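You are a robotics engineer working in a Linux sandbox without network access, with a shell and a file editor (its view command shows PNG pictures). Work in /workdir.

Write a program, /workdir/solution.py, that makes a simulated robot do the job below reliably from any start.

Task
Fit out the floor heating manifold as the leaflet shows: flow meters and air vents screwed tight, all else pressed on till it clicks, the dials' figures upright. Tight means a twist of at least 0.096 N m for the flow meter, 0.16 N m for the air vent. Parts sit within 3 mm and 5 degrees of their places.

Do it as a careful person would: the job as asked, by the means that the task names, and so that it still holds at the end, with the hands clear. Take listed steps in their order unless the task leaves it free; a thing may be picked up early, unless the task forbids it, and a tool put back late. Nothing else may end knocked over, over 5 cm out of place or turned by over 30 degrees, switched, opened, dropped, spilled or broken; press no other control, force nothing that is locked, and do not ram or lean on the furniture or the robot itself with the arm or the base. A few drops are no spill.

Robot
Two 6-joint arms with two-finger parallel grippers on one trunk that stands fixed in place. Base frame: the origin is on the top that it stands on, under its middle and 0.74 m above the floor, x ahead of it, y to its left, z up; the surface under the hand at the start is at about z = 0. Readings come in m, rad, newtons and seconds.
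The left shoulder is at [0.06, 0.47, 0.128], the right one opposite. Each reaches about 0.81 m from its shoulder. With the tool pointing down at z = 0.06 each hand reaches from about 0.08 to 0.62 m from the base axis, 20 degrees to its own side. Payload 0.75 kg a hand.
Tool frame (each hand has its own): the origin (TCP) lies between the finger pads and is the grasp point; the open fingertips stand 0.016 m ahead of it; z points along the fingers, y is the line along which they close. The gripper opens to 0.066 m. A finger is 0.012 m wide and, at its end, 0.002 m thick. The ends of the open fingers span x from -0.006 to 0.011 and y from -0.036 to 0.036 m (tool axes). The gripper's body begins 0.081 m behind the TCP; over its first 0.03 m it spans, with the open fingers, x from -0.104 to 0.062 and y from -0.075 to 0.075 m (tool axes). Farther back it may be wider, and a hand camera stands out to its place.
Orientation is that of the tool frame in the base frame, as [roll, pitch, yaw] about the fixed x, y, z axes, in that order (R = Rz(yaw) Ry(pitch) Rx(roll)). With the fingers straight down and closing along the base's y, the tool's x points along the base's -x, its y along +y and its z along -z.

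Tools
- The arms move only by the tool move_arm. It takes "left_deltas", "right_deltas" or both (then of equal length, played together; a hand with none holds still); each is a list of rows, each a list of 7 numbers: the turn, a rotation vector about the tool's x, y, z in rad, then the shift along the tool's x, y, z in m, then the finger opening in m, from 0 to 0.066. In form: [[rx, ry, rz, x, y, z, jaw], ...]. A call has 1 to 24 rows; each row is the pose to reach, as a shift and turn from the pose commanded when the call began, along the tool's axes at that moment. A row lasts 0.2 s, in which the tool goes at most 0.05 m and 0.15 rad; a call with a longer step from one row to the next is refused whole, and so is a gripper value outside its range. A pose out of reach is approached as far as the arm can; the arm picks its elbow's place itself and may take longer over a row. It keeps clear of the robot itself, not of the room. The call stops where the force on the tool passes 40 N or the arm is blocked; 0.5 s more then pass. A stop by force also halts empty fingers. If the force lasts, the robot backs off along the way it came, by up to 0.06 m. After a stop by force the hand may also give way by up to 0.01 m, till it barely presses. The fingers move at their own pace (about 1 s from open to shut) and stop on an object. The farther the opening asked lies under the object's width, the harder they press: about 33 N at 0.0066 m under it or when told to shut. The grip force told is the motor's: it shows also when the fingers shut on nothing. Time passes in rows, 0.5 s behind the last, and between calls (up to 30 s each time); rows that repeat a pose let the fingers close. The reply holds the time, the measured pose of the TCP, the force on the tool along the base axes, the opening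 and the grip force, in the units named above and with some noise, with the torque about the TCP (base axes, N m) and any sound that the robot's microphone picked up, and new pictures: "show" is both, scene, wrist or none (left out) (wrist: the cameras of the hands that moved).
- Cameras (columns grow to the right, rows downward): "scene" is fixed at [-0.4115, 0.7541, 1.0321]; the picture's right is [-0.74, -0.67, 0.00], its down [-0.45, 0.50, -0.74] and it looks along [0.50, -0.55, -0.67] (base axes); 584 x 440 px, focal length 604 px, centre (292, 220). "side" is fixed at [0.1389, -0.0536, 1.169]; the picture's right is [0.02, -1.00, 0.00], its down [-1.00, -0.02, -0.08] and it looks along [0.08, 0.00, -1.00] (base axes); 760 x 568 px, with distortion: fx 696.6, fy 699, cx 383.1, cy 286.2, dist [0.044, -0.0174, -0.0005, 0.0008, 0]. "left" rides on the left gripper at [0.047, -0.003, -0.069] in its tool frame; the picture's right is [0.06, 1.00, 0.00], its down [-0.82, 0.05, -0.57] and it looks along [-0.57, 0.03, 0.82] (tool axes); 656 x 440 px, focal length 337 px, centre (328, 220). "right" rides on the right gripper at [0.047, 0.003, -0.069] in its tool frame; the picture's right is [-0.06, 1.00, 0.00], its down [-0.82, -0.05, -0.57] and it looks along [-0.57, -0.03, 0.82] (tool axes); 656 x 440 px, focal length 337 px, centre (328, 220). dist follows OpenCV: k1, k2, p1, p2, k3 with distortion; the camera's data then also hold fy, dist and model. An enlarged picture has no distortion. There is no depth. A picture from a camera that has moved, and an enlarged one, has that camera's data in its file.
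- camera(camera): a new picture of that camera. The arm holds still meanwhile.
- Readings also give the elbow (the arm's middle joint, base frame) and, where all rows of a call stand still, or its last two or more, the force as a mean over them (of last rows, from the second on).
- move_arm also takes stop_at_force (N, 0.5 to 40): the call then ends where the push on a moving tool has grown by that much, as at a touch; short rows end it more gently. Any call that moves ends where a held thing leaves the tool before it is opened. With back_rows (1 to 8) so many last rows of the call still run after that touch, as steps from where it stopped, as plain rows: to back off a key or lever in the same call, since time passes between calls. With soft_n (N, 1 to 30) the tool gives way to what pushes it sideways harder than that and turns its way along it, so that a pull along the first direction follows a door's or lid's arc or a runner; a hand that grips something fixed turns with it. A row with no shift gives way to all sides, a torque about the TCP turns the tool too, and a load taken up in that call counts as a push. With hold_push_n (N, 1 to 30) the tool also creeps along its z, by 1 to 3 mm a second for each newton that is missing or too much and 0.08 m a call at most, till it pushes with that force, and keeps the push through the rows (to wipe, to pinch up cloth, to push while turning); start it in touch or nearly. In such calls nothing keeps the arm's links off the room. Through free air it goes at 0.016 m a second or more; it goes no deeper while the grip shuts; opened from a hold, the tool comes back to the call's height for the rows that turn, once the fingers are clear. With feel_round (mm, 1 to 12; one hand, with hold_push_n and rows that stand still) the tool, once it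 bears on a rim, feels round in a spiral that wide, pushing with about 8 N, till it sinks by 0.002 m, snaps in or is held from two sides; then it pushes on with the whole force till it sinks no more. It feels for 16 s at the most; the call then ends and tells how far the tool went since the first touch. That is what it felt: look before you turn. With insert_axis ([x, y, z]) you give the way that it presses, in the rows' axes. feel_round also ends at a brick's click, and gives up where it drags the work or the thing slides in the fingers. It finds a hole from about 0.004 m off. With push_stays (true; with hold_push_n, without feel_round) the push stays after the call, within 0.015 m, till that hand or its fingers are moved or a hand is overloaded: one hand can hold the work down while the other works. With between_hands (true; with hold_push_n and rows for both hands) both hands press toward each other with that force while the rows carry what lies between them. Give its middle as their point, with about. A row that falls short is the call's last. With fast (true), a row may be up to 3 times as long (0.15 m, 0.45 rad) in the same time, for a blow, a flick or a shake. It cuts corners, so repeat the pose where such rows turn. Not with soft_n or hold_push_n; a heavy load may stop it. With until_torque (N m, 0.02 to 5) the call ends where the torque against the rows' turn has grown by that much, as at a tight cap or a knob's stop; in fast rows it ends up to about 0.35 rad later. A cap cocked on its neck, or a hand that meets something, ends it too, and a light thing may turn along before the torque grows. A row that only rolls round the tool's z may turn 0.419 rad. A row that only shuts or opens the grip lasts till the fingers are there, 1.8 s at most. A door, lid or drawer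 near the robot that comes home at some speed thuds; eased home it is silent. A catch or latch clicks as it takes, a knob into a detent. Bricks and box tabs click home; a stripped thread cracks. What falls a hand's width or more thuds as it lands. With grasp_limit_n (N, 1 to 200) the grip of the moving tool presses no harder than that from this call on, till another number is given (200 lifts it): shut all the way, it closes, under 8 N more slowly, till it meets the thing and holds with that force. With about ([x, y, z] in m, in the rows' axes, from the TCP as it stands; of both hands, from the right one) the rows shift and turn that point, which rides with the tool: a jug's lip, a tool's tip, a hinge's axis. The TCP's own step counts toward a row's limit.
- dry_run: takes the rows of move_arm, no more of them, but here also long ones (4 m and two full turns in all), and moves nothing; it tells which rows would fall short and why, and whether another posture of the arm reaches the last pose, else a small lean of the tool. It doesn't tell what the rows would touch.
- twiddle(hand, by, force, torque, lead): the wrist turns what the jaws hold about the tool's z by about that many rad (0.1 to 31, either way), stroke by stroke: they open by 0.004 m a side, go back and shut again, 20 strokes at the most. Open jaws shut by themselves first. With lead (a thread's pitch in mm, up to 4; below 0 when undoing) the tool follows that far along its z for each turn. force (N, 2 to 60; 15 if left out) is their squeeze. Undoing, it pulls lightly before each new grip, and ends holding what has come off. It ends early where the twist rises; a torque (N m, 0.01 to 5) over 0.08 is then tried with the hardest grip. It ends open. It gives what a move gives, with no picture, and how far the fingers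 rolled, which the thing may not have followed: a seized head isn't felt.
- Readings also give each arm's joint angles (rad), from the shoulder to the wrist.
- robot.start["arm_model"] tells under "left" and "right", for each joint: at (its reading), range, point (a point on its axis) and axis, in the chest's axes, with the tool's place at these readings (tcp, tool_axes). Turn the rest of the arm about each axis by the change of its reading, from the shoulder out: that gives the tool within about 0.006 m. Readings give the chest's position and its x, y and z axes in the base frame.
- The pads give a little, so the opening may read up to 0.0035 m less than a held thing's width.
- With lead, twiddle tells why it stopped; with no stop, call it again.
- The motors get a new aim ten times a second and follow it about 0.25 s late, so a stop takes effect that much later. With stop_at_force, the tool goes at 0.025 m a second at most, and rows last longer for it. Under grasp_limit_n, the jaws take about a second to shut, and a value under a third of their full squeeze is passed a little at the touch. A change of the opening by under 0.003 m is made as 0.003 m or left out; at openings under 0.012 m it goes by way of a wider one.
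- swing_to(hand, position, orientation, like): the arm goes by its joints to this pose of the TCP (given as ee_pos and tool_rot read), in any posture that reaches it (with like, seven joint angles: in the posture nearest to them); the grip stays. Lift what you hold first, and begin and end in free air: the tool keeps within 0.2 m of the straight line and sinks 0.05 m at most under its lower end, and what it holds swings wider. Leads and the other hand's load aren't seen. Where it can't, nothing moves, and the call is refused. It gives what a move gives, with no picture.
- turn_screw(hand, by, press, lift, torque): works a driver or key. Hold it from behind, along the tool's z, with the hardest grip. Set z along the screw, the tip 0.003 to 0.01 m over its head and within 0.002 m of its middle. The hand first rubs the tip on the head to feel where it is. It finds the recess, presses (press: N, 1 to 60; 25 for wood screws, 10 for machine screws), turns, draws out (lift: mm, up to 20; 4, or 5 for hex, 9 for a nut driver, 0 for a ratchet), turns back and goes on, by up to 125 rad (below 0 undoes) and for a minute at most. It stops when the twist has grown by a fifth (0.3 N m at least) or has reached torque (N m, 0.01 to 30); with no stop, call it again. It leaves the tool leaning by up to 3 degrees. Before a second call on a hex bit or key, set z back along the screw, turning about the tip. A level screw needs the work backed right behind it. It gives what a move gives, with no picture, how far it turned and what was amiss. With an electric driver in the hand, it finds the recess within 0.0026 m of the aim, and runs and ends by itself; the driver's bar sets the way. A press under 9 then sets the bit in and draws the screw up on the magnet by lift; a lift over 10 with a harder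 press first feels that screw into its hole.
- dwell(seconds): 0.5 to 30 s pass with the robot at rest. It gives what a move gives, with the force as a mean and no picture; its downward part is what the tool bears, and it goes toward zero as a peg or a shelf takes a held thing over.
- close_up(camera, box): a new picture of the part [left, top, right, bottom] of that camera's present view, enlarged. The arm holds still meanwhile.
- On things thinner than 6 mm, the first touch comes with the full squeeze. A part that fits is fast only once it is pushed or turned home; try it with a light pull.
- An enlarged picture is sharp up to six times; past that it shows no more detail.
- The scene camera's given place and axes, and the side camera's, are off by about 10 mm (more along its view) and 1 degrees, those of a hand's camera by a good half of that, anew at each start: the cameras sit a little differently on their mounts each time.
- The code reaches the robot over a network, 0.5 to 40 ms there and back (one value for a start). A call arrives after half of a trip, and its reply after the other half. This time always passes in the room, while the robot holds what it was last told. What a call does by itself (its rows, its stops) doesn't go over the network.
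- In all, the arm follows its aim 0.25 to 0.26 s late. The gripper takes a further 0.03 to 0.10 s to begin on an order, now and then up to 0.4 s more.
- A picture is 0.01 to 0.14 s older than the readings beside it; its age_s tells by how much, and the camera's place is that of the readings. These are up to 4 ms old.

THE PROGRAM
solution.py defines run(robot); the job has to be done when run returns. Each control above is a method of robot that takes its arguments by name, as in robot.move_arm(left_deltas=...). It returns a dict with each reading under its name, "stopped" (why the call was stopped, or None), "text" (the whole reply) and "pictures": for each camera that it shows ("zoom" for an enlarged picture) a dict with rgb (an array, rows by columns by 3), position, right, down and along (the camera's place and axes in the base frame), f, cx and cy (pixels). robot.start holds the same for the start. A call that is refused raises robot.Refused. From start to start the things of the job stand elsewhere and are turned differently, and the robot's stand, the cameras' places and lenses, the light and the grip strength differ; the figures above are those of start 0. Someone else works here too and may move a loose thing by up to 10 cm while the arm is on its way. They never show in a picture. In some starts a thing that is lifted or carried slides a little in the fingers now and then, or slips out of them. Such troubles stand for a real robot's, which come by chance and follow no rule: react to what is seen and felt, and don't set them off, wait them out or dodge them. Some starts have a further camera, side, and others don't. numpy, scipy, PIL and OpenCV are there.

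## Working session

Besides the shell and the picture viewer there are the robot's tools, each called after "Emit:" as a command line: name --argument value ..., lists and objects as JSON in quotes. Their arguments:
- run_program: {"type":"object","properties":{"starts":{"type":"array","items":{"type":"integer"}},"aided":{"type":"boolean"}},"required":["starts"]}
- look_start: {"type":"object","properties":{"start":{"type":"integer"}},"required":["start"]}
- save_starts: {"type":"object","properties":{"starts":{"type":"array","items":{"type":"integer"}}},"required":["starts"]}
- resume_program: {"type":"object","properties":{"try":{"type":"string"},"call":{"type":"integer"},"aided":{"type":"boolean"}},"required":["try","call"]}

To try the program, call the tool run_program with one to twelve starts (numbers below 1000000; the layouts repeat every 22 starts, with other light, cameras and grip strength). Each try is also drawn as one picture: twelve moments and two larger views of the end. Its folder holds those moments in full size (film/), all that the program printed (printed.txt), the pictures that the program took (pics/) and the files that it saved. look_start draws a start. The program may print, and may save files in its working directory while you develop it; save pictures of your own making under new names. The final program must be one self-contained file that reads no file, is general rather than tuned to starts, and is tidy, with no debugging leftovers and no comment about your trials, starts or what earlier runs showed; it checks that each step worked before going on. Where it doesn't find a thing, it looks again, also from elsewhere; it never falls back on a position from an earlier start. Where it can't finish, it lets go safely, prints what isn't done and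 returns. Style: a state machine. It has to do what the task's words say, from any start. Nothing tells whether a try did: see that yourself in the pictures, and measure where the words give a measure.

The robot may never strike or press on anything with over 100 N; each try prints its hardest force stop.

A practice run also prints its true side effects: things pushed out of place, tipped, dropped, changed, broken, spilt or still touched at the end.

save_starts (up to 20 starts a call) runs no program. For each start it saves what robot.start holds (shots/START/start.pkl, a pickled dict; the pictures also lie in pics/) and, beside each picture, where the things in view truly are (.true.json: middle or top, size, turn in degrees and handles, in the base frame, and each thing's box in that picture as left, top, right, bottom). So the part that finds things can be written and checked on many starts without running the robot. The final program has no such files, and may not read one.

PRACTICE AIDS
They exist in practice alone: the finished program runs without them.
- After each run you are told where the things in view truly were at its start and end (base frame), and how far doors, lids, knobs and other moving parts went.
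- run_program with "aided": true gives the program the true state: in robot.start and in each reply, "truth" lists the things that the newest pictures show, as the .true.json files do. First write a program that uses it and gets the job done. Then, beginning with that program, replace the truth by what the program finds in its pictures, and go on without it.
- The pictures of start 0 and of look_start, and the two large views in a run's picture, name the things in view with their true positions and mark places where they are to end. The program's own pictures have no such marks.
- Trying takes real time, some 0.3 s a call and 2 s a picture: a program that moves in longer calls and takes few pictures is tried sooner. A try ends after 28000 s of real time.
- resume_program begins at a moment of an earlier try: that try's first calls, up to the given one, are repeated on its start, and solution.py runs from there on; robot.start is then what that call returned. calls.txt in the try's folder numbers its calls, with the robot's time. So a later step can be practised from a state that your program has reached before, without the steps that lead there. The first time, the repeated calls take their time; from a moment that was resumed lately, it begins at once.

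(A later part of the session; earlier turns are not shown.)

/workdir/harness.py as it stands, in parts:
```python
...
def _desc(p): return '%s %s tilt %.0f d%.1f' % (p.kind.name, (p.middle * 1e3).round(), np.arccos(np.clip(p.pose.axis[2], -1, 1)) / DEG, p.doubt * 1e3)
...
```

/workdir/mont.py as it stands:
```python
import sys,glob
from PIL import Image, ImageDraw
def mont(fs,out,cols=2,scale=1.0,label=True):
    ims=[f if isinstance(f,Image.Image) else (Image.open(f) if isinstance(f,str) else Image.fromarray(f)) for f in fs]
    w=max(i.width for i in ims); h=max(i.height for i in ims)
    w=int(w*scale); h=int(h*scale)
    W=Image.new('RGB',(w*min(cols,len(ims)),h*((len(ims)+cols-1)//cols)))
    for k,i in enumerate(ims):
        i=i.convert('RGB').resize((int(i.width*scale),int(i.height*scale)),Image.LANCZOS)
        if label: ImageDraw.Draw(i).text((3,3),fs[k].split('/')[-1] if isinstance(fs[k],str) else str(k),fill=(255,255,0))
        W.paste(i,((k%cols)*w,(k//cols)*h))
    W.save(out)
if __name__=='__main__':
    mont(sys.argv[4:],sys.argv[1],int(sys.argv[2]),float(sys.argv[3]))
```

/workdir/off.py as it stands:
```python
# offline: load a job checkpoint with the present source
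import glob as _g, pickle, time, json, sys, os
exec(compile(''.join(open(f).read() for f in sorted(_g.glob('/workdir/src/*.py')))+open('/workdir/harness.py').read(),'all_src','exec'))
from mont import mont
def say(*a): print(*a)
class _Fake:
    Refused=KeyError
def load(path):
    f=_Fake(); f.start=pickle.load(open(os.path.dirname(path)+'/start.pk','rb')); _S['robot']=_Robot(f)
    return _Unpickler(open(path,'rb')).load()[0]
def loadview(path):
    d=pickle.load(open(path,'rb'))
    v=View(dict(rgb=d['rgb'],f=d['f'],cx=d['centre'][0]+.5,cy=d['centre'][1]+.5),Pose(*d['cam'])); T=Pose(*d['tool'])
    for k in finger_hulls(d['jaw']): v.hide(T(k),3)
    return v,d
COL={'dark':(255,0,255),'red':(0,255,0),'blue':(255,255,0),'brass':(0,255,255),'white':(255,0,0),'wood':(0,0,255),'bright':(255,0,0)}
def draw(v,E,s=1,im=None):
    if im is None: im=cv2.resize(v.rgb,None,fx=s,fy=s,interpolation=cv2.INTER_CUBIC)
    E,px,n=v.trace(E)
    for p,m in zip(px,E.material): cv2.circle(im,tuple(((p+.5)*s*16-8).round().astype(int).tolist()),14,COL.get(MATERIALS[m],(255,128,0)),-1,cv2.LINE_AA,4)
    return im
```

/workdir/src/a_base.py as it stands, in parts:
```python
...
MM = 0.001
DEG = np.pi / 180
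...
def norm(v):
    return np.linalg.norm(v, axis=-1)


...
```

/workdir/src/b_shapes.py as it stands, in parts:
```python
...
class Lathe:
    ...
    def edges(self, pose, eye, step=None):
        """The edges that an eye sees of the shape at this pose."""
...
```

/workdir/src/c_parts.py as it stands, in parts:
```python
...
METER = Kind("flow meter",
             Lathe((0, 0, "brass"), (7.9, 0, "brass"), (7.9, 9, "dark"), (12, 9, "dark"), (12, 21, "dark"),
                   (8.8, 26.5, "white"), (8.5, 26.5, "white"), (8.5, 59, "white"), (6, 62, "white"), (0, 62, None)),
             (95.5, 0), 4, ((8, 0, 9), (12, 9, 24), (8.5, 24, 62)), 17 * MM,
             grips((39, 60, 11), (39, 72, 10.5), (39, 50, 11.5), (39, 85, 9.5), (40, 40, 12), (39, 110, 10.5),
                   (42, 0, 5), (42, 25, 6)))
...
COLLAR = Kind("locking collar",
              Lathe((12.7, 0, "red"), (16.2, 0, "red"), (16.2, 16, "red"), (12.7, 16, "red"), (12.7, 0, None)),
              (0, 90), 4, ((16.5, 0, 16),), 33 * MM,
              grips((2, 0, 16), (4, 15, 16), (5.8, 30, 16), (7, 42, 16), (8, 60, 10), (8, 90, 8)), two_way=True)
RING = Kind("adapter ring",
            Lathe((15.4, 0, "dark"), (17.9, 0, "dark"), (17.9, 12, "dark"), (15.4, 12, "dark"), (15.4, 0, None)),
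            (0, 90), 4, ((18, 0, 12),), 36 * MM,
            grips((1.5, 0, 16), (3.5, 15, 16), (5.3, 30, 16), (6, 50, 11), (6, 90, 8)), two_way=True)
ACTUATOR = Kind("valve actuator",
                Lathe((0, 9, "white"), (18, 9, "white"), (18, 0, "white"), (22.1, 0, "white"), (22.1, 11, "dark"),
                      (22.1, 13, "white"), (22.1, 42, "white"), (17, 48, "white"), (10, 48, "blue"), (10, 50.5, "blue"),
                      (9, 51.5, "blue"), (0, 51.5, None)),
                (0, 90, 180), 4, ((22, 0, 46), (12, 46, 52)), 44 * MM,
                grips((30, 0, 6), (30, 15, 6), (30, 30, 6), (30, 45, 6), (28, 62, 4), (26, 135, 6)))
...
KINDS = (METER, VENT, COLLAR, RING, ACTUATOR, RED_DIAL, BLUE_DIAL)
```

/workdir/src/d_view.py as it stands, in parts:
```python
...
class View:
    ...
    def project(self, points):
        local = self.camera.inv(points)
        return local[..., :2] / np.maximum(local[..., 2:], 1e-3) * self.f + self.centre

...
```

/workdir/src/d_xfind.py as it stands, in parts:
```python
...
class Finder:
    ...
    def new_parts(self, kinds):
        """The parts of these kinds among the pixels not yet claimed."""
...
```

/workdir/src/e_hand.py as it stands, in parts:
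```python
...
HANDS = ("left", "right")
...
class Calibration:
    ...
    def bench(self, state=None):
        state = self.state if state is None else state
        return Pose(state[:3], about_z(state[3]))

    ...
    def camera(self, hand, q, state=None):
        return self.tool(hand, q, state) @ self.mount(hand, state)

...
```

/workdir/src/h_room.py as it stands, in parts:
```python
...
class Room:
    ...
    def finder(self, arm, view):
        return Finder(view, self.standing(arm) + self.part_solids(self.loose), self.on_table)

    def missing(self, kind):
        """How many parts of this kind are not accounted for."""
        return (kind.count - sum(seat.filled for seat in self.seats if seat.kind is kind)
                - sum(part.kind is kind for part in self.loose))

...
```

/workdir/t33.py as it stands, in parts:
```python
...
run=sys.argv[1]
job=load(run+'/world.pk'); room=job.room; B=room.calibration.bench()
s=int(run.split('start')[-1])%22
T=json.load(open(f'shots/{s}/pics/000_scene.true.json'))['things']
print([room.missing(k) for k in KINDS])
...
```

Emit:
run_program --starts '[2,5,6,7,9,10,11,12,13,14,15]' --aided true

```text
start 2: the program ran to its end; ended at 56 s after 27 calls; force stops 0; side effects: none; picture: runs/020_start2/film.png
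truly, at the start (base frame, m): flow meter middle [0.232, -0.095, 0.011], turned -168.0 degrees; locking collar middle [0.661, -0.338, 0.008], turned -58.0 degrees; adapter ring middle [0.433, -0.395, 0.006], turned -165.0 degrees; valve actuator middle [0.342, -0.375, 0.026], turned -8.0 degrees; flow meter middle [0.315, 0.272, 0.011], turned 7.0 degrees; locking collar middle [0.492, -0.35, 0.008], turned 171.0 degrees; adapter ring middle [0.257, -0.539, 0.006], turned 29.0 degrees; valve actuator middle [0.177, -0.195, 0.026], turned -150.0 degrees; flow meter middle [0.539, 0.158, 0.011], turned 64.0 degrees; locking collar middle [0.414, -0.468, 0.008], turned 91.0 degrees; adapter ring middle [0.194, -0.337, 0.006], turned -41.0 degrees; valve actuator middle [0.638, -0.409, 0.026], turned 178.0 degrees; flow meter middle [0.51, -0.134, 0.011], turned 76.0 degrees; locking collar middle [0.434, -0.582, 0.008], turned 14.0 degrees; adapter ring middle [0.514, -0.242, 0.006], turned 161.0 degrees; valve actuator middle [0.56, -0.466, 0.026], turned 53.0 degrees
truly, at the end (base frame, m): flow meter middle [0.232, -0.095, 0.011], turned -168.0 degrees; locking collar middle [0.661, -0.338, 0.008], turned -58.0 degrees; adapter ring middle [0.433, -0.395, 0.006], turned -165.0 degrees; valve actuator middle [0.342, -0.375, 0.026], turned -8.0 degrees; flow meter middle [0.315, 0.272, 0.011], turned 7.0 degrees; locking collar middle [0.492, -0.35, 0.008], turned 171.0 degrees; adapter ring middle [0.257, -0.539, 0.006], turned 29.0 degrees; valve actuator middle [0.177, -0.195, 0.026], turned -150.0 degrees; flow meter middle [0.539, 0.158, 0.011], turned 64.0 degrees; locking collar middle [0.414, -0.468, 0.008], turned 91.0 degrees; adapter ring middle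 [0.194, -0.337, 0.006], turned -41.0 degrees; valve actuator middle [0.638, -0.409, 0.026], turned 178.0 degrees; flow meter middle [0.51, -0.134, 0.011], turned 76.0 degrees; locking collar middle [0.434, -0.582, 0.008], turned 14.0 degrees; adapter ring middle [0.514, -0.242, 0.006], turned 161.0 degrees; valve actuator middle [0.56, -0.466, 0.026], turned 53.0 degrees

start 5: the program ran to its end; ended at 42 s after 23 calls; force stops 0; side effects: none; picture: runs/020_start5/film.png
truly, at the start (base frame, m): flow meter middle [0.32, 0.3, 0.011], turned 50.0 degrees; locking collar middle [0.273, -0.366, 0.008], turned -102.0 degrees; adapter ring middle [0.202, -0.345, 0.006], turned -108.0 degrees; valve actuator middle [0.313, -0.463, 0.026], turned -121.0 degrees; flow meter middle [0.253, -0.157, 0.019], turned 86.0 degrees; locking collar middle [0.202, -0.519, 0.008], turned 121.0 degrees; adapter ring middle [0.416, -0.41, 0.006], turned -100.0 degrees; valve actuator middle [0.477, -0.523, 0.026], turned 121.0 degrees; flow meter middle [0.582, 0.258, 0.011], turned 30.0 degrees; locking collar middle [0.2, -0.138, 0.008], turned -170.0 degrees; adapter ring middle [0.396, -0.476, 0.006], turned -164.0 degrees; valve actuator middle [0.614, -0.403, 0.026], turned 138.0 degrees; flow meter middle [0.222, -0.067, 0.011], turned -138.0 degrees; locking collar middle [0.5, -0.089, 0.008], turned 142.0 degrees; adapter ring middle [0.366, -0.561, 0.006], turned 52.0 degrees; valve actuator middle [0.514, -0.207, 0.026], turned -102.0 degrees
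truly, at the end (base frame, m): flow meter middle [0.32, 0.3, 0.011], turned 50.0 degrees; locking collar middle [0.273, -0.366, 0.008], turned -102.0 degrees; adapter ring middle [0.202, -0.345, 0.006], turned -108.0 degrees; valve actuator middle [0.313, -0.463, 0.026], turned -121.0 degrees; flow meter middle [0.253, -0.157, 0.019], turned 86.0 degrees; locking collar middle [0.202, -0.519, 0.008], turned 121.0 degrees; adapter ring middle [0.416, -0.41, 0.006], turned -100.0 degrees; valve actuator middle [0.477, -0.523, 0.026], turned 121.0 degrees; flow meter middle [0.582, 0.258, 0.011], turned 30.0 degrees; locking collar middle [0.2, -0.138, 0.008], turned -170.0 degrees; adapter ring middle [0.396, -0.476, 0.006], turned -164.0 degrees; valve actuator middle [0.614, -0.403, 0.026], turned 138.0 degrees; flow meter middle [0.222, -0.067, 0.011], turned -138.0 degrees; locking collar middle [0.5, -0.089, 0.008], turned 142.0 degrees; adapter ring middle [0.366, -0.561, 0.006], turned 52.0 degrees; valve actuator middle [0.514, -0.207, 0.026], turned -102.0 degrees

start 6: the program ran to its end; ended at 46 s after 23 calls; force stops 0; side effects: none; picture: runs/020_start6/film.png
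truly, at the start (base frame, m): flow meter middle [0.198, 0.059, 0.011], turned -73.0 degrees; locking collar middle [0.196, -0.082, 0.008], turned -175.0 degrees; adapter ring middle [0.514, -0.287, 0.006], turned -108.0 degrees; valve actuator middle [0.314, -0.457, 0.026], turned 151.0 degrees; flow meter middle [0.28, 0.091, 0.011], turned -132.0 degrees; locking collar middle [0.239, -0.486, 0.008], turned -177.0 degrees; adapter ring middle [0.138, -0.24, 0.006], turned -70.0 degrees; valve actuator middle [0.41, -0.52, 0.026], turned 173.0 degrees; flow meter middle [0.502, -0.152, 0.011], turned 7.0 degrees; locking collar middle [0.479, -0.578, 0.008], turned 178.0 degrees; adapter ring middle [0.507, -0.35, 0.006], turned -32.0 degrees; valve actuator middle [0.188, -0.567, 0.026], turned 81.0 degrees; flow meter middle [0.527, 0.244, 0.011], turned 57.0 degrees; locking collar middle [0.592, -0.426, 0.008], turned -6.0 degrees; adapter ring middle [0.207, -0.375, 0.006], turned 25.0 degrees; valve actuator middle [0.408, -0.404, 0.026], turned 147.0 degrees
truly, at the end (base frame, m): flow meter middle [0.198, 0.059, 0.011], turned -73.0 degrees; locking collar middle [0.196, -0.082, 0.008], turned -175.0 degrees; adapter ring middle [0.514, -0.287, 0.006], turned -108.0 degrees; valve actuator middle [0.314, -0.457, 0.026], turned 151.0 degrees; flow meter middle [0.28, 0.091, 0.011], turned -132.0 degrees; locking collar middle [0.239, -0.486, 0.008], turned -177.0 degrees; adapter ring middle [0.138, -0.24, 0.006], turned -70.0 degrees; valve actuator middle [0.41, -0.52, 0.026], turned 173.0 degrees; flow meter middle [0.502, -0.152, 0.011], turned 7.0 degrees; locking collar middle [0.479, -0.578, 0.008], turned 178.0 degrees; adapter ring middle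 [0.507, -0.35, 0.006], turned -32.0 degrees; valve actuator middle [0.188, -0.567, 0.026], turned 81.0 degrees; flow meter middle [0.527, 0.244, 0.011], turned 57.0 degrees; locking collar middle [0.592, -0.426, 0.008], turned -6.0 degrees; adapter ring middle [0.207, -0.375, 0.006], turned 25.0 degrees; valve actuator middle [0.408, -0.404, 0.026], turned 147.0 degrees

start 7: the program ran to its end; ended at 95 s after 41 calls; force stops 0; side effects: none; picture: runs/020_start7/film.png
truly, at the start (base frame, m): flow meter middle [0.228, -0.087, 0.011], turned -130.0 degrees; locking collar middle [0.214, -0.153, 0.008], turned -24.0 degrees; adapter ring middle [0.622, -0.378, 0.006], turned -105.0 degrees; valve actuator middle [0.532, -0.297, 0.026], turned 72.0 degrees; flow meter middle [0.541, 0.084, 0.011], turned 41.0 degrees; locking collar middle [0.473, -0.424, 0.008], turned -32.0 degrees; adapter ring middle [0.569, -0.539, 0.006], turned 166.0 degrees; valve actuator middle [0.372, -0.391, 0.026], turned -31.0 degrees; flow meter middle [0.399, 0.301, 0.011], turned 151.0 degrees; locking collar middle [0.505, -0.171, 0.008], turned -58.0 degrees; adapter ring middle [0.204, -0.465, 0.006], turned 69.0 degrees; valve actuator middle [0.294, -0.405, 0.026], turned 79.0 degrees; flow meter middle [0.235, 0.149, 0.011], turned 125.0 degrees; locking collar middle [0.223, -0.213, 0.008], turned 7.0 degrees; adapter ring middle [0.472, -0.52, 0.006], turned 178.0 degrees; valve actuator middle [0.354, -0.559, 0.026], turned -58.0 degrees
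truly, at the end (base frame, m): flow meter middle [0.228, -0.087, 0.011], turned -130.0 degrees; locking collar middle [0.214, -0.153, 0.008], turned -24.0 degrees; adapter ring middle [0.622, -0.378, 0.006], turned -105.0 degrees; valve actuator middle [0.532, -0.297, 0.026], turned 72.0 degrees; flow meter middle [0.541, 0.084, 0.011], turned 41.0 degrees; locking collar middle [0.473, -0.424, 0.008], turned -32.0 degrees; adapter ring middle [0.569, -0.539, 0.006], turned 166.0 degrees; valve actuator middle [0.372, -0.391, 0.026], turned -31.0 degrees; flow meter middle [0.399, 0.301, 0.011], turned 151.0 degrees; locking collar middle [0.505, -0.171, 0.008], turned -58.0 degrees; adapter ring middle [0.204, -0.465, 0.006], turned 69.0 degrees; valve actuator middle [0.294, -0.405, 0.026], turned 79.0 degrees; flow meter middle [0.235, 0.149, 0.011], turned 125.0 degrees; locking collar middle [0.223, -0.213, 0.008], turned 7.0 degrees; adapter ring middle [0.472, -0.52, 0.006], turned 178.0 degrees; valve actuator middle [0.354, -0.559, 0.026], turned -58.0 degrees

start 9: the program ran to its end; ended at 119 s after 50 calls; force stops 0; side effects: none; picture: runs/020_start9/film.png
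truly, at the start (base frame, m): flow meter middle [0.221, -0.057, 0.011], turned 166.0 degrees; locking collar middle [0.507, -0.102, 0.008], turned -175.0 degrees; adapter ring middle [0.422, -0.517, 0.006], turned 33.0 degrees; valve actuator middle [0.411, -0.388, 0.026], turned -23.0 degrees; flow meter middle [0.526, 0.309, 0.011], turned 163.0 degrees; locking collar middle [0.512, -0.376, 0.008], turned 30.0 degrees; adapter ring middle [0.293, -0.507, 0.006], turned 34.0 degrees; valve actuator middle [0.654, -0.443, 0.026], turned -141.0 degrees; flow meter middle [0.231, -0.014, 0.011], turned -81.0 degrees; locking collar middle [0.53, -0.178, 0.008], turned 152.0 degrees; adapter ring middle [0.225, -0.523, 0.006], turned -107.0 degrees; valve actuator middle [0.113, -0.299, 0.026], turned 46.0 degrees; flow meter middle [0.221, 0.267, 0.011], turned 103.0 degrees; locking collar middle [0.339, -0.445, 0.008], turned -160.0 degrees; adapter ring middle [0.546, -0.238, 0.006], turned -8.0 degrees; valve actuator middle [0.508, -0.3, 0.026], turned -97.0 degrees
truly, at the end (base frame, m): flow meter middle [0.221, -0.057, 0.011], turned 166.0 degrees; locking collar middle [0.507, -0.102, 0.008], turned -175.0 degrees; adapter ring middle [0.422, -0.517, 0.006], turned 33.0 degrees; valve actuator middle [0.411, -0.388, 0.026], turned -23.0 degrees; flow meter middle [0.526, 0.309, 0.011], turned 163.0 degrees; locking collar middle [0.512, -0.376, 0.008], turned 30.0 degrees; adapter ring middle [0.293, -0.507, 0.006], turned 34.0 degrees; valve actuator middle [0.654, -0.443, 0.026], turned -141.0 degrees; flow meter middle [0.231, -0.014, 0.011], turned -81.0 degrees; locking collar middle [0.53, -0.178, 0.008], turned 152.0 degrees; adapter ring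 middle [0.225, -0.523, 0.006], turned -107.0 degrees; valve actuator middle [0.113, -0.299, 0.026], turned 46.0 degrees; flow meter middle [0.221, 0.267, 0.011], turned 103.0 degrees; locking collar middle [0.339, -0.445, 0.008], turned -160.0 degrees; adapter ring middle [0.546, -0.238, 0.006], turned -8.0 degrees; valve actuator middle [0.508, -0.3, 0.026], turned -97.0 degrees

start 10: the program ran to its end; ended at 76 s after 35 calls; force stops 0; side effects: none; picture: runs/020_start10/film.png
truly, at the start (base frame, m): flow meter middle [0.166, -0.031, 0.011], turned 95.0 degrees; locking collar middle [0.24, -0.124, 0.008], turned -43.0 degrees; adapter ring middle [0.108, -0.284, 0.006], turned -54.0 degrees; valve actuator middle [0.397, -0.479, 0.026], turned -145.0 degrees; flow meter middle [0.535, -0.035, 0.011], turned 17.0 degrees; locking collar middle [0.215, -0.009, 0.008], turned -165.0 degrees; adapter ring middle [0.277, -0.639, 0.006], turned 70.0 degrees; valve actuator middle [0.365, -0.613, 0.026], turned -157.0 degrees; flow meter middle [0.351, 0.275, 0.011], turned 107.0 degrees; locking collar middle [0.514, -0.169, 0.008], turned -96.0 degrees; adapter ring middle [0.309, -0.402, 0.006], turned 113.0 degrees; valve actuator middle [0.51, -0.419, 0.026], turned 133.0 degrees; flow meter middle [0.398, 0.301, 0.011], turned 52.0 degrees; locking collar middle [0.467, -0.344, 0.008], turned -70.0 degrees; adapter ring middle [0.47, -0.56, 0.006], turned -134.0 degrees; valve actuator middle [0.678, -0.497, 0.026], turned 107.0 degrees
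truly, at the end (base frame, m): flow meter middle [0.166, -0.031, 0.011], turned 95.0 degrees; locking collar middle [0.24, -0.124, 0.008], turned -43.0 degrees; adapter ring middle [0.108, -0.284, 0.006], turned -54.0 degrees; valve actuator middle [0.397, -0.479, 0.026], turned -145.0 degrees; flow meter middle [0.535, -0.035, 0.011], turned 17.0 degrees; locking collar middle [0.215, -0.009, 0.008], turned -165.0 degrees; adapter ring middle [0.277, -0.639, 0.006], turned 70.0 degrees; valve actuator middle [0.365, -0.613, 0.026], turned -157.0 degrees; flow meter middle [0.351, 0.275, 0.011], turned 107.0 degrees; locking collar middle [0.514, -0.169, 0.008], turned -96.0 degrees; adapter ring middle [0.309, -0.402, 0.006], turned 113.0 degrees; valve actuator middle [0.51, -0.419, 0.026], turned 133.0 degrees; flow meter middle [0.398, 0.301, 0.011], turned 52.0 degrees; locking collar middle [0.467, -0.344, 0.008], turned -70.0 degrees; adapter ring middle [0.47, -0.56, 0.006], turned -134.0 degrees; valve actuator middle [0.678, -0.497, 0.026], turned 107.0 degrees

start 11: the program ran to its end; ended at 130 s after 52 calls; force stops 0; side effects: none; picture: runs/020_start11/film.png
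truly, at the start (base frame, m): flow meter middle [0.275, 0.284, 0.011], turned 92.0 degrees; locking collar middle [0.141, -0.254, 0.008], turned -164.0 degrees; adapter ring middle [0.214, -0.086, 0.006], turned -120.0 degrees; valve actuator middle [0.412, -0.384, 0.026], turned -94.0 degrees; flow meter middle [0.218, 0.016, 0.011], turned -145.0 degrees; locking collar middle [0.196, -0.34, 0.008], turned 92.0 degrees; adapter ring middle [0.516, -0.321, 0.006], turned -103.0 degrees; valve actuator middle [0.486, -0.402, 0.026], turned 35.0 degrees; flow meter middle [0.212, 0.207, 0.011], turned 100.0 degrees; locking collar middle [0.525, -0.22, 0.008], turned -144.0 degrees; adapter ring middle [0.122, -0.337, 0.006], turned -110.0 degrees; valve actuator middle [0.237, -0.488, 0.026], turned -22.0 degrees; flow meter middle [0.365, 0.303, 0.011], turned -94.0 degrees; locking collar middle [0.594, -0.361, 0.008], turned 178.0 degrees; adapter ring middle [0.428, -0.48, 0.006], turned 48.0 degrees; valve actuator middle [0.187, -0.598, 0.026], turned -65.0 degrees
truly, at the end (base frame, m): flow meter middle [0.275, 0.284, 0.011], turned 92.0 degrees; locking collar middle [0.141, -0.254, 0.008], turned -164.0 degrees; adapter ring middle [0.214, -0.086, 0.006], turned -120.0 degrees; valve actuator middle [0.412, -0.384, 0.026], turned -94.0 degrees; flow meter middle [0.218, 0.016, 0.011], turned -145.0 degrees; locking collar middle [0.196, -0.34, 0.008], turned 92.0 degrees; adapter ring middle [0.516, -0.321, 0.006], turned -103.0 degrees; valve actuator middle [0.486, -0.402, 0.026], turned 35.0 degrees; flow meter middle [0.212, 0.207, 0.011], turned 100.0 degrees; locking collar middle [0.525, -0.22, 0.008], turned -144.0 degrees; adapter ring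 middle [0.122, -0.337, 0.006], turned -110.0 degrees; valve actuator middle [0.237, -0.488, 0.026], turned -22.0 degrees; flow meter middle [0.365, 0.303, 0.011], turned -94.0 degrees; locking collar middle [0.594, -0.361, 0.008], turned 178.0 degrees; adapter ring middle [0.428, -0.48, 0.006], turned 48.0 degrees; valve actuator middle [0.187, -0.598, 0.026], turned -65.0 degrees

start 12: the program ran to its end; ended at 47 s after 23 calls; force stops 0; side effects: none; picture: runs/020_start12/film.png
truly, at the start (base frame, m): flow meter middle [0.442, 0.099, 0.011], turned -130.0 degrees; locking collar middle [0.386, -0.36, 0.008], turned 45.0 degrees; adapter ring middle [0.343, -0.487, 0.006], turned -96.0 degrees; valve actuator middle [0.162, -0.251, 0.026], turned 105.0 degrees; flow meter middle [0.168, 0.255, 0.011], turned 138.0 degrees; locking collar middle [0.493, -0.19, 0.008], turned 96.0 degrees; adapter ring middle [0.43, -0.423, 0.006], turned 72.0 degrees; valve actuator middle [0.354, -0.225, 0.026], turned -55.0 degrees; flow meter middle [0.369, 0.24, 0.011], turned 97.0 degrees; locking collar middle [0.481, -0.018, 0.008], turned 60.0 degrees; adapter ring middle [0.245, -0.297, 0.006], turned -50.0 degrees; valve actuator middle [0.192, -0.415, 0.026], turned 64.0 degrees; flow meter middle [0.162, 0.369, 0.011], turned 77.0 degrees; locking collar middle [0.288, -0.226, 0.008], turned 177.0 degrees; adapter ring middle [0.129, -0.01, 0.006], turned 18.0 degrees; valve actuator middle [0.469, -0.344, 0.026], turned 19.0 degrees
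truly, at the end (base frame, m): flow meter middle [0.442, 0.099, 0.011], turned -130.0 degrees; locking collar middle [0.386, -0.36, 0.008], turned 45.0 degrees; adapter ring middle [0.343, -0.487, 0.006], turned -96.0 degrees; valve actuator middle [0.162, -0.251, 0.026], turned 105.0 degrees; flow meter middle [0.168, 0.255, 0.011], turned 138.0 degrees; locking collar middle [0.493, -0.19, 0.008], turned 96.0 degrees; adapter ring middle [0.43, -0.423, 0.006], turned 72.0 degrees; valve actuator middle [0.354, -0.225, 0.026], turned -55.0 degrees; flow meter middle [0.369, 0.24, 0.011], turned 97.0 degrees; locking collar middle [0.481, -0.018, 0.008], turned 60.0 degrees; adapter ring middle [0.245, -0.297, 0.006], turned -50.0 degrees; valve actuator middle [0.192, -0.415, 0.026], turned 64.0 degrees; flow meter middle [0.162, 0.369, 0.011], turned 77.0 degrees; locking collar middle [0.288, -0.226, 0.008], turned 177.0 degrees; adapter ring middle [0.129, -0.01, 0.006], turned 18.0 degrees; valve actuator middle [0.469, -0.344, 0.026], turned 19.0 degrees

start 13: the program ran to its end; ended at 117 s after 48 calls; force stops 0; side effects: none; picture: runs/020_start13/film.png
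truly, at the start (base frame, m): flow meter middle [0.209, -0.049, 0.011], turned 179.0 degrees; locking collar middle [0.51, -0.163, 0.008], turned -22.0 degrees; adapter ring middle [0.513, -0.23, 0.006], turned 49.0 degrees; valve actuator middle [0.349, -0.392, 0.026], turned 132.0 degrees; flow meter middle [0.441, 0.399, 0.011], turned 171.0 degrees; locking collar middle [0.178, -0.169, 0.008], turned -147.0 degrees; adapter ring middle [0.503, -0.48, 0.006], turned 118.0 degrees; valve actuator middle [0.492, -0.355, 0.026], turned -42.0 degrees; flow meter middle [0.534, 0.117, 0.011], turned 65.0 degrees; locking collar middle [0.196, 0.059, 0.008], turned 122.0 degrees; adapter ring middle [0.37, -0.255, 0.006], turned 44.0 degrees; valve actuator middle [0.42, -0.532, 0.026], turned 88.0 degrees; flow meter middle [0.532, 0.043, 0.011], turned 18.0 degrees; locking collar middle [0.561, -0.292, 0.008], turned 5.0 degrees; adapter ring middle [0.221, -0.248, 0.006], turned 72.0 degrees; valve actuator middle [0.196, -0.388, 0.026], turned 104.0 degrees
truly, at the end (base frame, m): flow meter middle [0.209, -0.049, 0.011], turned 179.0 degrees; locking collar middle [0.51, -0.163, 0.008], turned -22.0 degrees; adapter ring middle [0.513, -0.23, 0.006], turned 49.0 degrees; valve actuator middle [0.349, -0.392, 0.026], turned 132.0 degrees; flow meter middle [0.441, 0.399, 0.011], turned 171.0 degrees; locking collar middle [0.178, -0.169, 0.008], turned -147.0 degrees; adapter ring middle [0.503, -0.48, 0.006], turned 118.0 degrees; valve actuator middle [0.492, -0.355, 0.026], turned -42.0 degrees; flow meter middle [0.534, 0.117, 0.011], turned 65.0 degrees; locking collar middle [0.196, 0.059, 0.008], turned 122.0 degrees; adapter ring middle [0.37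, -0.255, 0.006], turned 44.0 degrees; valve actuator middle [0.42, -0.532, 0.026], turned 88.0 degrees; flow meter middle [0.532, 0.043, 0.011], turned 18.0 degrees; locking collar middle [0.561, -0.292, 0.008], turned 5.0 degrees; adapter ring middle [0.221, -0.248, 0.006], turned 72.0 degrees; valve actuator middle [0.196, -0.388, 0.026], turned 104.0 degrees

start 14: the program ran to its end; ended at 60 s after 29 calls; force stops 0; side effects: none; picture: runs/020_start14/film.png
truly, at the start (base frame, m): flow meter middle [0.246, -0.18, 0.017], turned 132.0 degrees; locking collar middle [0.16, -0.131, 0.008], turned -127.0 degrees; adapter ring middle [0.54, -0.478, 0.006], turned 37.0 degrees; valve actuator middle [0.19, -0.323, 0.026], turned 4.0 degrees; flow meter middle [0.346, 0.104, 0.011], turned 69.0 degrees; locking collar middle [0.517, -0.196, 0.008], turned -159.0 degrees; adapter ring middle [0.35, -0.641, 0.006], turned -37.0 degrees; valve actuator middle [0.375, -0.457, 0.026], turned -70.0 degrees; flow meter middle [0.308, 0.269, 0.011], turned -118.0 degrees; locking collar middle [0.536, -0.37, 0.008], turned 72.0 degrees; adapter ring middle [0.511, -0.3, 0.006], turned -145.0 degrees; valve actuator middle [0.511, -0.598, 0.026], turned 41.0 degrees; flow meter middle [0.427, 0.302, 0.011], turned 94.0 degrees; locking collar middle [0.229, -0.083, 0.008], turned 96.0 degrees; adapter ring middle [0.217, -0.557, 0.006], turned 66.0 degrees; valve actuator middle [0.631, -0.399, 0.026], turned -16.0 degrees
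truly, at the end (base frame, m): flow meter middle [0.246, -0.18, 0.017], turned 132.0 degrees; locking collar middle [0.16, -0.131, 0.008], turned -127.0 degrees; adapter ring middle [0.54, -0.478, 0.006], turned 37.0 degrees; valve actuator middle [0.19, -0.323, 0.026], turned 4.0 degrees; flow meter middle [0.346, 0.104, 0.011], turned 69.0 degrees; locking collar middle [0.517, -0.196, 0.008], turned -159.0 degrees; adapter ring middle [0.35, -0.641, 0.006], turned -37.0 degrees; valve actuator middle [0.375, -0.457, 0.026], turned -70.0 degrees; flow meter middle [0.308, 0.269, 0.011], turned -118.0 degrees; locking collar middle [0.536, -0.37, 0.008], turned 72.0 degrees; adapter ring middle [0.511, -0.3, 0.006], turned -145.0 degrees; valve actuator middle [0.511, -0.598, 0.026], turned 41.0 degrees; flow meter middle [0.427, 0.302, 0.011], turned 94.0 degrees; locking collar middle [0.229, -0.083, 0.008], turned 96.0 degrees; adapter ring middle [0.217, -0.557, 0.006], turned 66.0 degrees; valve actuator middle [0.631, -0.399, 0.026], turned -16.0 degrees

start 15: the program ran to its end; ended at 58 s after 29 calls; force stops 0; side effects: none; picture: runs/020_start15/film.png
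truly, at the start (base frame, m): flow meter middle [0.221, -0.068, 0.011], turned -115.0 degrees; locking collar middle [0.538, -0.272, 0.008], turned 8.0 degrees; adapter ring middle [0.569, -0.521, 0.006], turned -32.0 degrees; valve actuator middle [0.344, -0.462, 0.026], turned -45.0 degrees; flow meter middle [0.218, 0.039, 0.011], turned -131.0 degrees; locking collar middle [0.274, -0.342, 0.008], turned 169.0 degrees; adapter ring middle [0.499, -0.134, 0.006], turned 167.0 degrees; valve actuator middle [0.51, -0.349, 0.026], turned -159.0 degrees; flow meter middle [0.547, 0.287, 0.011], turned 15.0 degrees; locking collar middle [0.167, -0.32, 0.008], turned -76.0 degrees; adapter ring middle [0.485, -0.216, 0.006], turned -107.0 degrees; valve actuator middle [0.185, -0.224, 0.026], turned -162.0 degrees; flow meter middle [0.476, 0.117, 0.011], turned -162.0 degrees; locking collar middle [0.545, -0.215, 0.008], turned 70.0 degrees; adapter ring middle [0.678, -0.353, 0.006], turned -125.0 degrees; valve actuator middle [0.278, -0.554, 0.026], turned 50.0 degrees
truly, at the end (base frame, m): flow meter middle [0.221, -0.068, 0.011], turned -115.0 degrees; locking collar middle [0.538, -0.272, 0.008], turned 8.0 degrees; adapter ring middle [0.569, -0.521, 0.006], turned -32.0 degrees; valve actuator middle [0.344, -0.462, 0.026], turned -45.0 degrees; flow meter middle [0.218, 0.039, 0.011], turned -131.0 degrees; locking collar middle [0.274, -0.342, 0.008], turned 169.0 degrees; adapter ring middle [0.499, -0.134, 0.006], turned 167.0 degrees; valve actuator middle [0.51, -0.349, 0.026], turned -159.0 degrees; flow meter middle [0.547, 0.287, 0.011], turned 15.0 degrees; locking collar middle [0.167, -0.32, 0.008], turned -76.0 degrees; adapter ring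 middle [0.485, -0.216, 0.006], turned -107.0 degrees; valve actuator middle [0.185, -0.224, 0.026], turned -162.0 degrees; flow meter middle [0.476, 0.117, 0.011], turned -162.0 degrees; locking collar middle [0.545, -0.215, 0.008], turned 70.0 degrees; adapter ring middle [0.678, -0.353, 0.006], turned -125.0 degrees; valve actuator middle [0.278, -0.554, 0.026], turned 50.0 degrees
```

```bash
cd /workdir; cat > t34.py <<'EOF'
exec(open('off.py').read())
NAMES={'flow meter':METER,'locking collar':COLLAR,'adapter ring':RING,'valve actuator':ACTUATOR}
def truth(run):
    s=int(run.split('start')[-1])%22
    T=json.load(open(f'shots/{s}/pics/000_scene.true.json'))['things']
    return T
rows=[]
for run in sys.argv[1:]:
    job=load(run+'/world.pk'); room=job.room; B=room.calibration.bench()
    miss=[room.missing(k) for k in KINDS]
    known=list(room.loose)
    finds=[]
    for f in sorted(_g.glob(run+'/v*.pk')):
        v,d=loadview(f); arm=room.arms[HANDS.index(d['hand'])]
        for a,q in zip(room.arms,d['other']): a.q=q
        room.loose=[]
        for p in room.finder(arm,v).new_parts(KINDS): finds.append((f,p))
    T=truth(run)
    for f,p in finds:
        w=B(p.middle); lab='?'
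        if p.kind.name in NAMES:
            dd=min([norm((np.array(t['middle'])-w)[:2]) for t in T if t['name'].startswith(p.kind.name)] or [9])
            lab='T' if dd<0.02 else 'F'
        else: dd=0
        n=sum(norm(o.middle-p.middle)<0.02 and o.kind is p.kind for _,o in finds)
        rows.append((f,p.kind.name,lab,n,p.tilt/DEG,p.lowest*1e3,p.merit,*p.dbg,p.doubt*1e3,dd*1e3,p.middle*1e3))
    print(run,miss,len(finds),flush=True)
pickle.dump(rows,open('rows%s.pk'%sys.argv[1].split('start')[-1],'wb'))
EOF
head -c 400 shots/2/pics/000_scene.true.json; (python3 t34.py runs/020_start{2,5,6,7,9,10} & python3 t34.py runs/020_start{11,12,13,14,15}; wait)
```

```text
{"time_s": 0.0, "things": [{"name": "flow meter", "centre": [0.232, -0.095, 0.011], "size": [0.024, 0.024, 0.062], "yaw": -168.0, "tilt": 96, "foot_top_z": [-0.007, 0.028]}, {"name": "locking collar", "centre": [0.661, -0.338, 0.008], "size": [0.033, 0.033, 0.016], "yaw": -58.0, "tilt": 0, "foot_top_z": [0.0, 0.016], "box": [444, 227, 459, 241]}, {"name": "adapter ring", "centre": [0.433, -0.395, Traceback (most recent call last):
  File "/workdir/t34.py", line 22, in <module>
    dd=min([norm((np.array(t['middle'])-w)[:2]) for t in T if t['name'].startswith(p.kind.name)] or [9])
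                           ~^^^^^^^^^^
KeyError: 'middle'
Traceback (most recent call last):
  File "/workdir/t34.py", line 22, in <module>
    dd=min([norm((np.array(t['middle'])-w)[:2]) for t in T if t['name'].startswith(p.kind.name)] or [9])
                           ~^^^^^^^^^^
KeyError: 'middle'
```

```bash
cd /workdir; sed -i "s/t\['middle'\]/t['centre']/" t34.py; (python3 t34.py runs/020_start{2,5,6,7,9,10} & python3 t34.py runs/020_start{11,12,13,14,15}; wait)
cat > t35.py <<'EOF'
import pickle,glob,numpy as np
np.set_printoptions(precision=0,suppress=True)
R=sum((pickle.load(open(f,'rb')) for f in glob.glob('rows*.pk')),[])
print(len(R))
for k in sorted({r[1] for r in R}):
    m=np.array([r[6] for r in R if r[1]==k and (r[2]=='T' or r[2]=='?' and r[3]>1)]); e=[r[11] for r in R if r[1]==k and r[2]=='T']
    print(k,len(m),(100*np.percentile(m,[0,5,25,50])),np.percentile(e,[50,90,100]) if e else '')
for r in R:
    odd=r[5]>5 or (r[1] in('flow meter',) and abs(r[4]-95.5)>1) or (r[1]=='air vent' and abs(r[4]-89.5)>1) or (r[1] not in('flow meter','air vent') and r[4]>1)
    if r[2]=='F' or (r[2]=='?' and r[3]==1) or odd: print(r[0][9:],r[1][-6:],r[2],r[3],'t%.0f z%.0f m%.2f (%.2f %.2f %.2f) d%.0f e%.0f'%r[4:12],r[12])
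EOF
python3 t35.py
```

```text
runs/020_start2 [0, -2, 0, 0, 0, 0, 0] 48
runs/020_start5 [0, 0, 0, 0, 0, 0, 0] 45
runs/020_start11 [0, 0, 0, 1, 0, 0, 0] 67
runs/020_start6 [0, 0, 0, 0, 0, 0, 0] 45
runs/020_start12 [0, 0, 0, 0, 0, 0, 0] 45
runs/020_start7 [0, -2, 0, 0, 0, 0, 0] 70
runs/020_start13 [0, 0, -1, 1, -1, 0, 0] 56
runs/020_start14 [0, 0, 0, 0, 0, 0, 0] 55
runs/020_start9 [0, 0, -1, 2, 0, 0, 0] 63
runs/020_start15 [0, 0, 0, 0, 0, -1, 0] 48
runs/020_start10 [0, 0, 0, 0, 0, -1, 0] 56
598
adapter ring 94 [36. 41. 53. 63.] [ 5.  9. 13.]
air vent 51 [41. 49. 63. 74.] 
blue dial 19 [48. 53. 70. 84.] 
flow meter 144 [33. 53. 65. 74.] [ 4.  7. 15.]
locking collar 128 [34. 57. 75. 84.] [ 4.  9. 13.]
red dial 24 [51. 54. 72. 83.] 
valve actuator 112 [30. 40. 52. 68.] [ 5. 11. 18.]
start2/v0007.pk d dial ? 4 t45 z0 m0.51 (0.95 0.67 0.46) d45 e0 [-40. 222.  13.]
start2/v0012.pk r vent ? 2 t111 z0 m0.88 (0.94 0.93 0.99) d6 e0 [-130.  293.   21.]
start2/v0012.pk d dial ? 4 t45 z0 m0.71 (0.95 0.85 0.65) d17 e0 [-33. 221.  13.]
start2/v0016.pk d dial ? 4 t45 z0 m0.66 (0.92 0.72 1.00) d4 e0 [-33. 222.  13.]
start2/v0016.pk r vent ? 1 t90 z0 m0.87 (0.98 0.89 1.00) d9 e0 [228. 345.  15.]
start2/v0020.pk r vent ? 1 t90 z0 m0.44 (0.98 0.45 0.98) d11 e0 [-102.  689.   15.]
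start2/v0020.pk r vent ? 1 t90 z0 m0.48 (0.96 0.49 1.00) d9 e0 [324. 691.  15.]
start2/v0022.pk r vent ? 2 t106 z0 m0.61 (0.85 0.72 1.00) d6 e0 [-131.  294.   20.]
start2/v0022.pk d dial ? 4 t45 z0 m0.52 (0.98 0.54 0.92) d10 e0 [-35. 222.  13.]
start2/v0025.pk e dial ? 1 t45 z0 m0.29 (0.72 0.52 0.44) d43 e0 [ -28. -254.   13.]
start5/v0005.pk  meter T 3 t68 z0 m0.81 (0.92 0.88 1.00) d6 e4 [-112.  -37.   19.]
start5/v0009.pk r ring T 2 t90 z0 m0.48 (0.77 0.83 0.39) d51 e13 [  -2. -431.   18.]
start5/v0012.pk e dial ? 2 t45 z0 m0.74 (0.90 0.82 0.99) d9 e0 [ 44. 220.  13.]
start5/v0014.pk  meter T 3 t70 z0 m0.63 (0.82 0.81 0.83) d8 e7 [-109.  -37.   19.]
start5/v0016.pk e dial ? 2 t45 z0 m0.74 (0.94 0.79 1.00) d5 e0 [ 44. 220.  13.]
start5/v0016.pk d dial ? 1 t45 z0 m0.36 (0.83 0.49 0.70) d19 e0 [139. -80.  13.]
start5/v0023.pk collar T 2 t90 z0 m0.79 (0.97 0.81 1.00) d10 e13 [ -89. -252.   16.]
start6/v0007.pk e dial ? 1 t0 z0 m0.68 (0.86 0.94 0.56) d24 e0 [101. 147.  15.]
start6/v0014.pk r vent ? 3 t79 z0 m0.75 (0.96 0.88 0.67) d8 e0 [-120.   96.   17.]
start7/v0012.pk r vent ? 2 t81 z0 m0.52 (0.96 0.54 1.00) d6 e0 [-72. 214.  17.]
start7/v0016.pk e dial ? 1 t0 z0 m0.88 (0.92 0.97 1.00) d9 e0 [267. 292.  15.]
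start7/v0018.pk r vent ? 1 t90 z0 m0.44 (0.96 0.46 1.00) d9 e0 [291. 689.  15.]
start7/v0018.pk r vent ? 1 t90 z0 m0.61 (1.00 0.66 0.81) d16 e0 [-132.  688.   15.]
start7/v0030.pk r vent ? 1 t0 z0 m0.46 (0.87 0.63 0.57) d26 e0 [-87. 218.  32.]
start7/v0033.pk tuator T 3 t90 z0 m0.40 (0.84 0.61 0.43) d50 e18 [ -63. -268.   22.]
start7/v0039.pk collar T 3 t90 z0 m0.74 (0.94 0.86 0.75) d21 e7 [143. -57.  16.]
start7/v0041.pk e dial ? 1 t45 z0 m0.36 (0.73 0.56 0.62) d26 e0 [ -65. -287.   13.]
start9/v0016.pk e dial ? 3 t45 z0 m0.86 (0.97 0.92 0.92) d9 e0 [166. 371.  13.]
start9/v0020.pk e dial ? 3 t45 z0 m0.84 (0.93 0.92 0.93) d8 e0 [162. 370.  13.]
start9/v0036.pk e dial ? 3 t45 z0 m0.89 (0.93 0.96 1.00) d5 e0 [163. 370.  13.]
start9/v0048.pk collar F 1 t90 z0 m0.35 (0.72 0.49 1.00) d6 e672 [323. 666.  16.]
start10/v0009.pk tuator T 2 t180 z0 m0.44 (0.86 0.51 0.99) d12 e14 [ 303. -372.   26.]
start10/v0021.pk e dial ? 1 t90 z0 m0.29 (0.71 0.52 0.43) d51 e0 [-176.   93.   20.]
start10/v0021.pk d dial ? 1 t0 z0 m0.97 (0.97 1.00 1.00) d6 e0 [-187.  398.   15.]
start10/v0035.pk r vent ? 1 t90 z0 m0.83 (0.93 0.89 1.00) d6 e0 [131. 407.  15.]
start11/v0007.pk d dial ? 2 t0 z17 m0.73 (0.92 0.80 1.00) d8 e0 [ -4. 186.  32.]
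start11/v0009.pk collar T 3 t90 z0 m0.91 (0.98 0.92 1.00) d7 e12 [ 222. -238.   16.]
start11/v0023.pk collar T 3 t90 z0 m0.34 (0.79 0.55 0.43) d41 e10 [ 225. -245.   16.]
start11/v0027.pk tuator T 3 t90 z0 m0.40 (0.95 0.53 0.46) d46 e15 [-118. -380.   22.]
start11/v0037.pk d dial ? 3 t0 z17 m0.75 (0.95 0.83 0.87) d10 e0 [ -0. 194.  32.]
start11/v0049.pk collar T 5 t90 z0 m0.49 (0.94 0.68 0.42) d60 e10 [-173. -213.   16.]
start12/v0015.pk d dial ? 1 t0 z0 m0.69 (0.96 0.89 0.49) d36 e0 [ 20. 442.  15.]
start12/v0015.pk e dial ? 1 t0 z0 m0.89 (0.92 0.97 1.00) d9 e0 [246. 292.  15.]
start13/v0016.pk e dial ? 6 t45 z0 m0.54 (0.84 0.66 0.95) d5 e0 [-26. 213.  13.]
start13/v0021.pk r vent ? 1 t90 z0 m0.84 (0.95 0.88 0.99) d8 e0 [-140.  300.   15.]
start13/v0036.pk r vent ? 1 t90 z0 m0.44 (1.00 0.46 0.92) d11 e0 [ 32. 685.  15.]
start13/v0040.pk r ring F 1 t90 z0 m0.40 (0.71 0.76 0.37) d53 e351 [178. 139.  18.]
start13/v0042.pk collar F 1 t90 z0 m0.54 (0.72 0.75 1.00) d6 e767 [327. 663.  16.]
start14/v0005.pk  meter T 5 t72 z0 m0.83 (0.91 0.92 1.00) d6 e9 [-119.  -60.   18.]
start14/v0012.pk  meter T 5 t72 z0 m0.81 (0.90 0.95 0.85) d12 e10 [-118.  -58.   18.]
start14/v0014.pk  meter T 5 t71 z0 m0.77 (0.80 0.97 0.94) d7 e12 [-116.  -58.   19.]
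start14/v0016.pk e dial ? 1 t0 z0 m0.87 (0.91 0.97 0.94) d8 e0 [168. 327.  15.]
start15/v0005.pk tuator T 3 t90 z0 m0.30 (0.63 0.62 0.42) d65 e18 [ -12. -406.   22.]
start15/v0012.pk collar F 1 t0 z0 m0.48 (0.99 0.65 0.39) d68 e595 [-31. 411.   8.]
start15/v0014.pk d dial ? 1 t90 z0 m0.41 (0.86 0.64 0.38) d68 e0 [ -84. -238.   20.]
start15/v0019.pk tuator T 3 t90 z0 m0.34 (0.65 0.67 0.45) d35 e8 [ -24. -391.   22.]
start15/v0022.pk d dial ? 1 t0 z0 m0.93 (0.93 1.00 1.00) d8 e0 [-36. 402.  15.]
start15/v0024.pk r vent ? 1 t90 z0 m0.84 (0.90 0.93 1.00) d6 e0 [165. 414.  15.]
```

```bash
cd /workdir; cat > t36.py <<'EOF'
exec(open('off.py').read())
# crops: start:call:x,y
out=[]
for a in sys.argv[2:]:
    s,c,xy=a.split(':'); run='runs/%s_start%s'%(sys.argv[1],s)
    job=load(run+'/world.pk'); room=job.room
    v,d=loadview(run+'/v%04d.pk'%int(c)); arm=room.arms[HANDS.index(d['hand'])]
    for a_,q in zip(room.arms,d['other']): a_.q=q
    room.loose=[]; parts=room.finder(arm,v).new_parts(KINDS)
    P=np.r_[[float(t) for t in xy.split(',')],15]*MM
    px=v.project(P); r=int(0.055*v.f/norm(P-v.camera.p)); S=4
    im=cv2.resize(v.rgb,None,fx=S,fy=S,interpolation=cv2.INTER_CUBIC)
    for p in parts: draw(v,p.kind.shape.edges(p.pose,v.camera.p,3*MM),S,im)
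    im=np.pad(im,((600,600),(600,600),(0,0))); u,w=(px*S+600).astype(int)
    out.append(cv2.resize(im[w-r*S:w+r*S,u-r*S:u+r*S],(300,300),interpolation=cv2.INTER_AREA))
    print(a,[(_desc(p),'%.2f'%p.merit) for p in parts if norm(p.middle-P)<0.04])
mont(out,'v/a.png',6,1)
EOF
python3 t36.py 020 2:12:-130,293 2:22:-130,293 2:16:-33,222 2:12:-33,222 2:20:-102,689 5:16:44,220 6:14:-120,96 7:12:-72,214 7:30:-87,218 11:7:-4,186 11:37:0,194 13:16:-26,213 9:36:163,370 13:42:327,663 5:23:-89,-252 11:9:222,-238 10:9:303,-372 15:12:-31,411 >/dev/null
```

```text
(no output)
```

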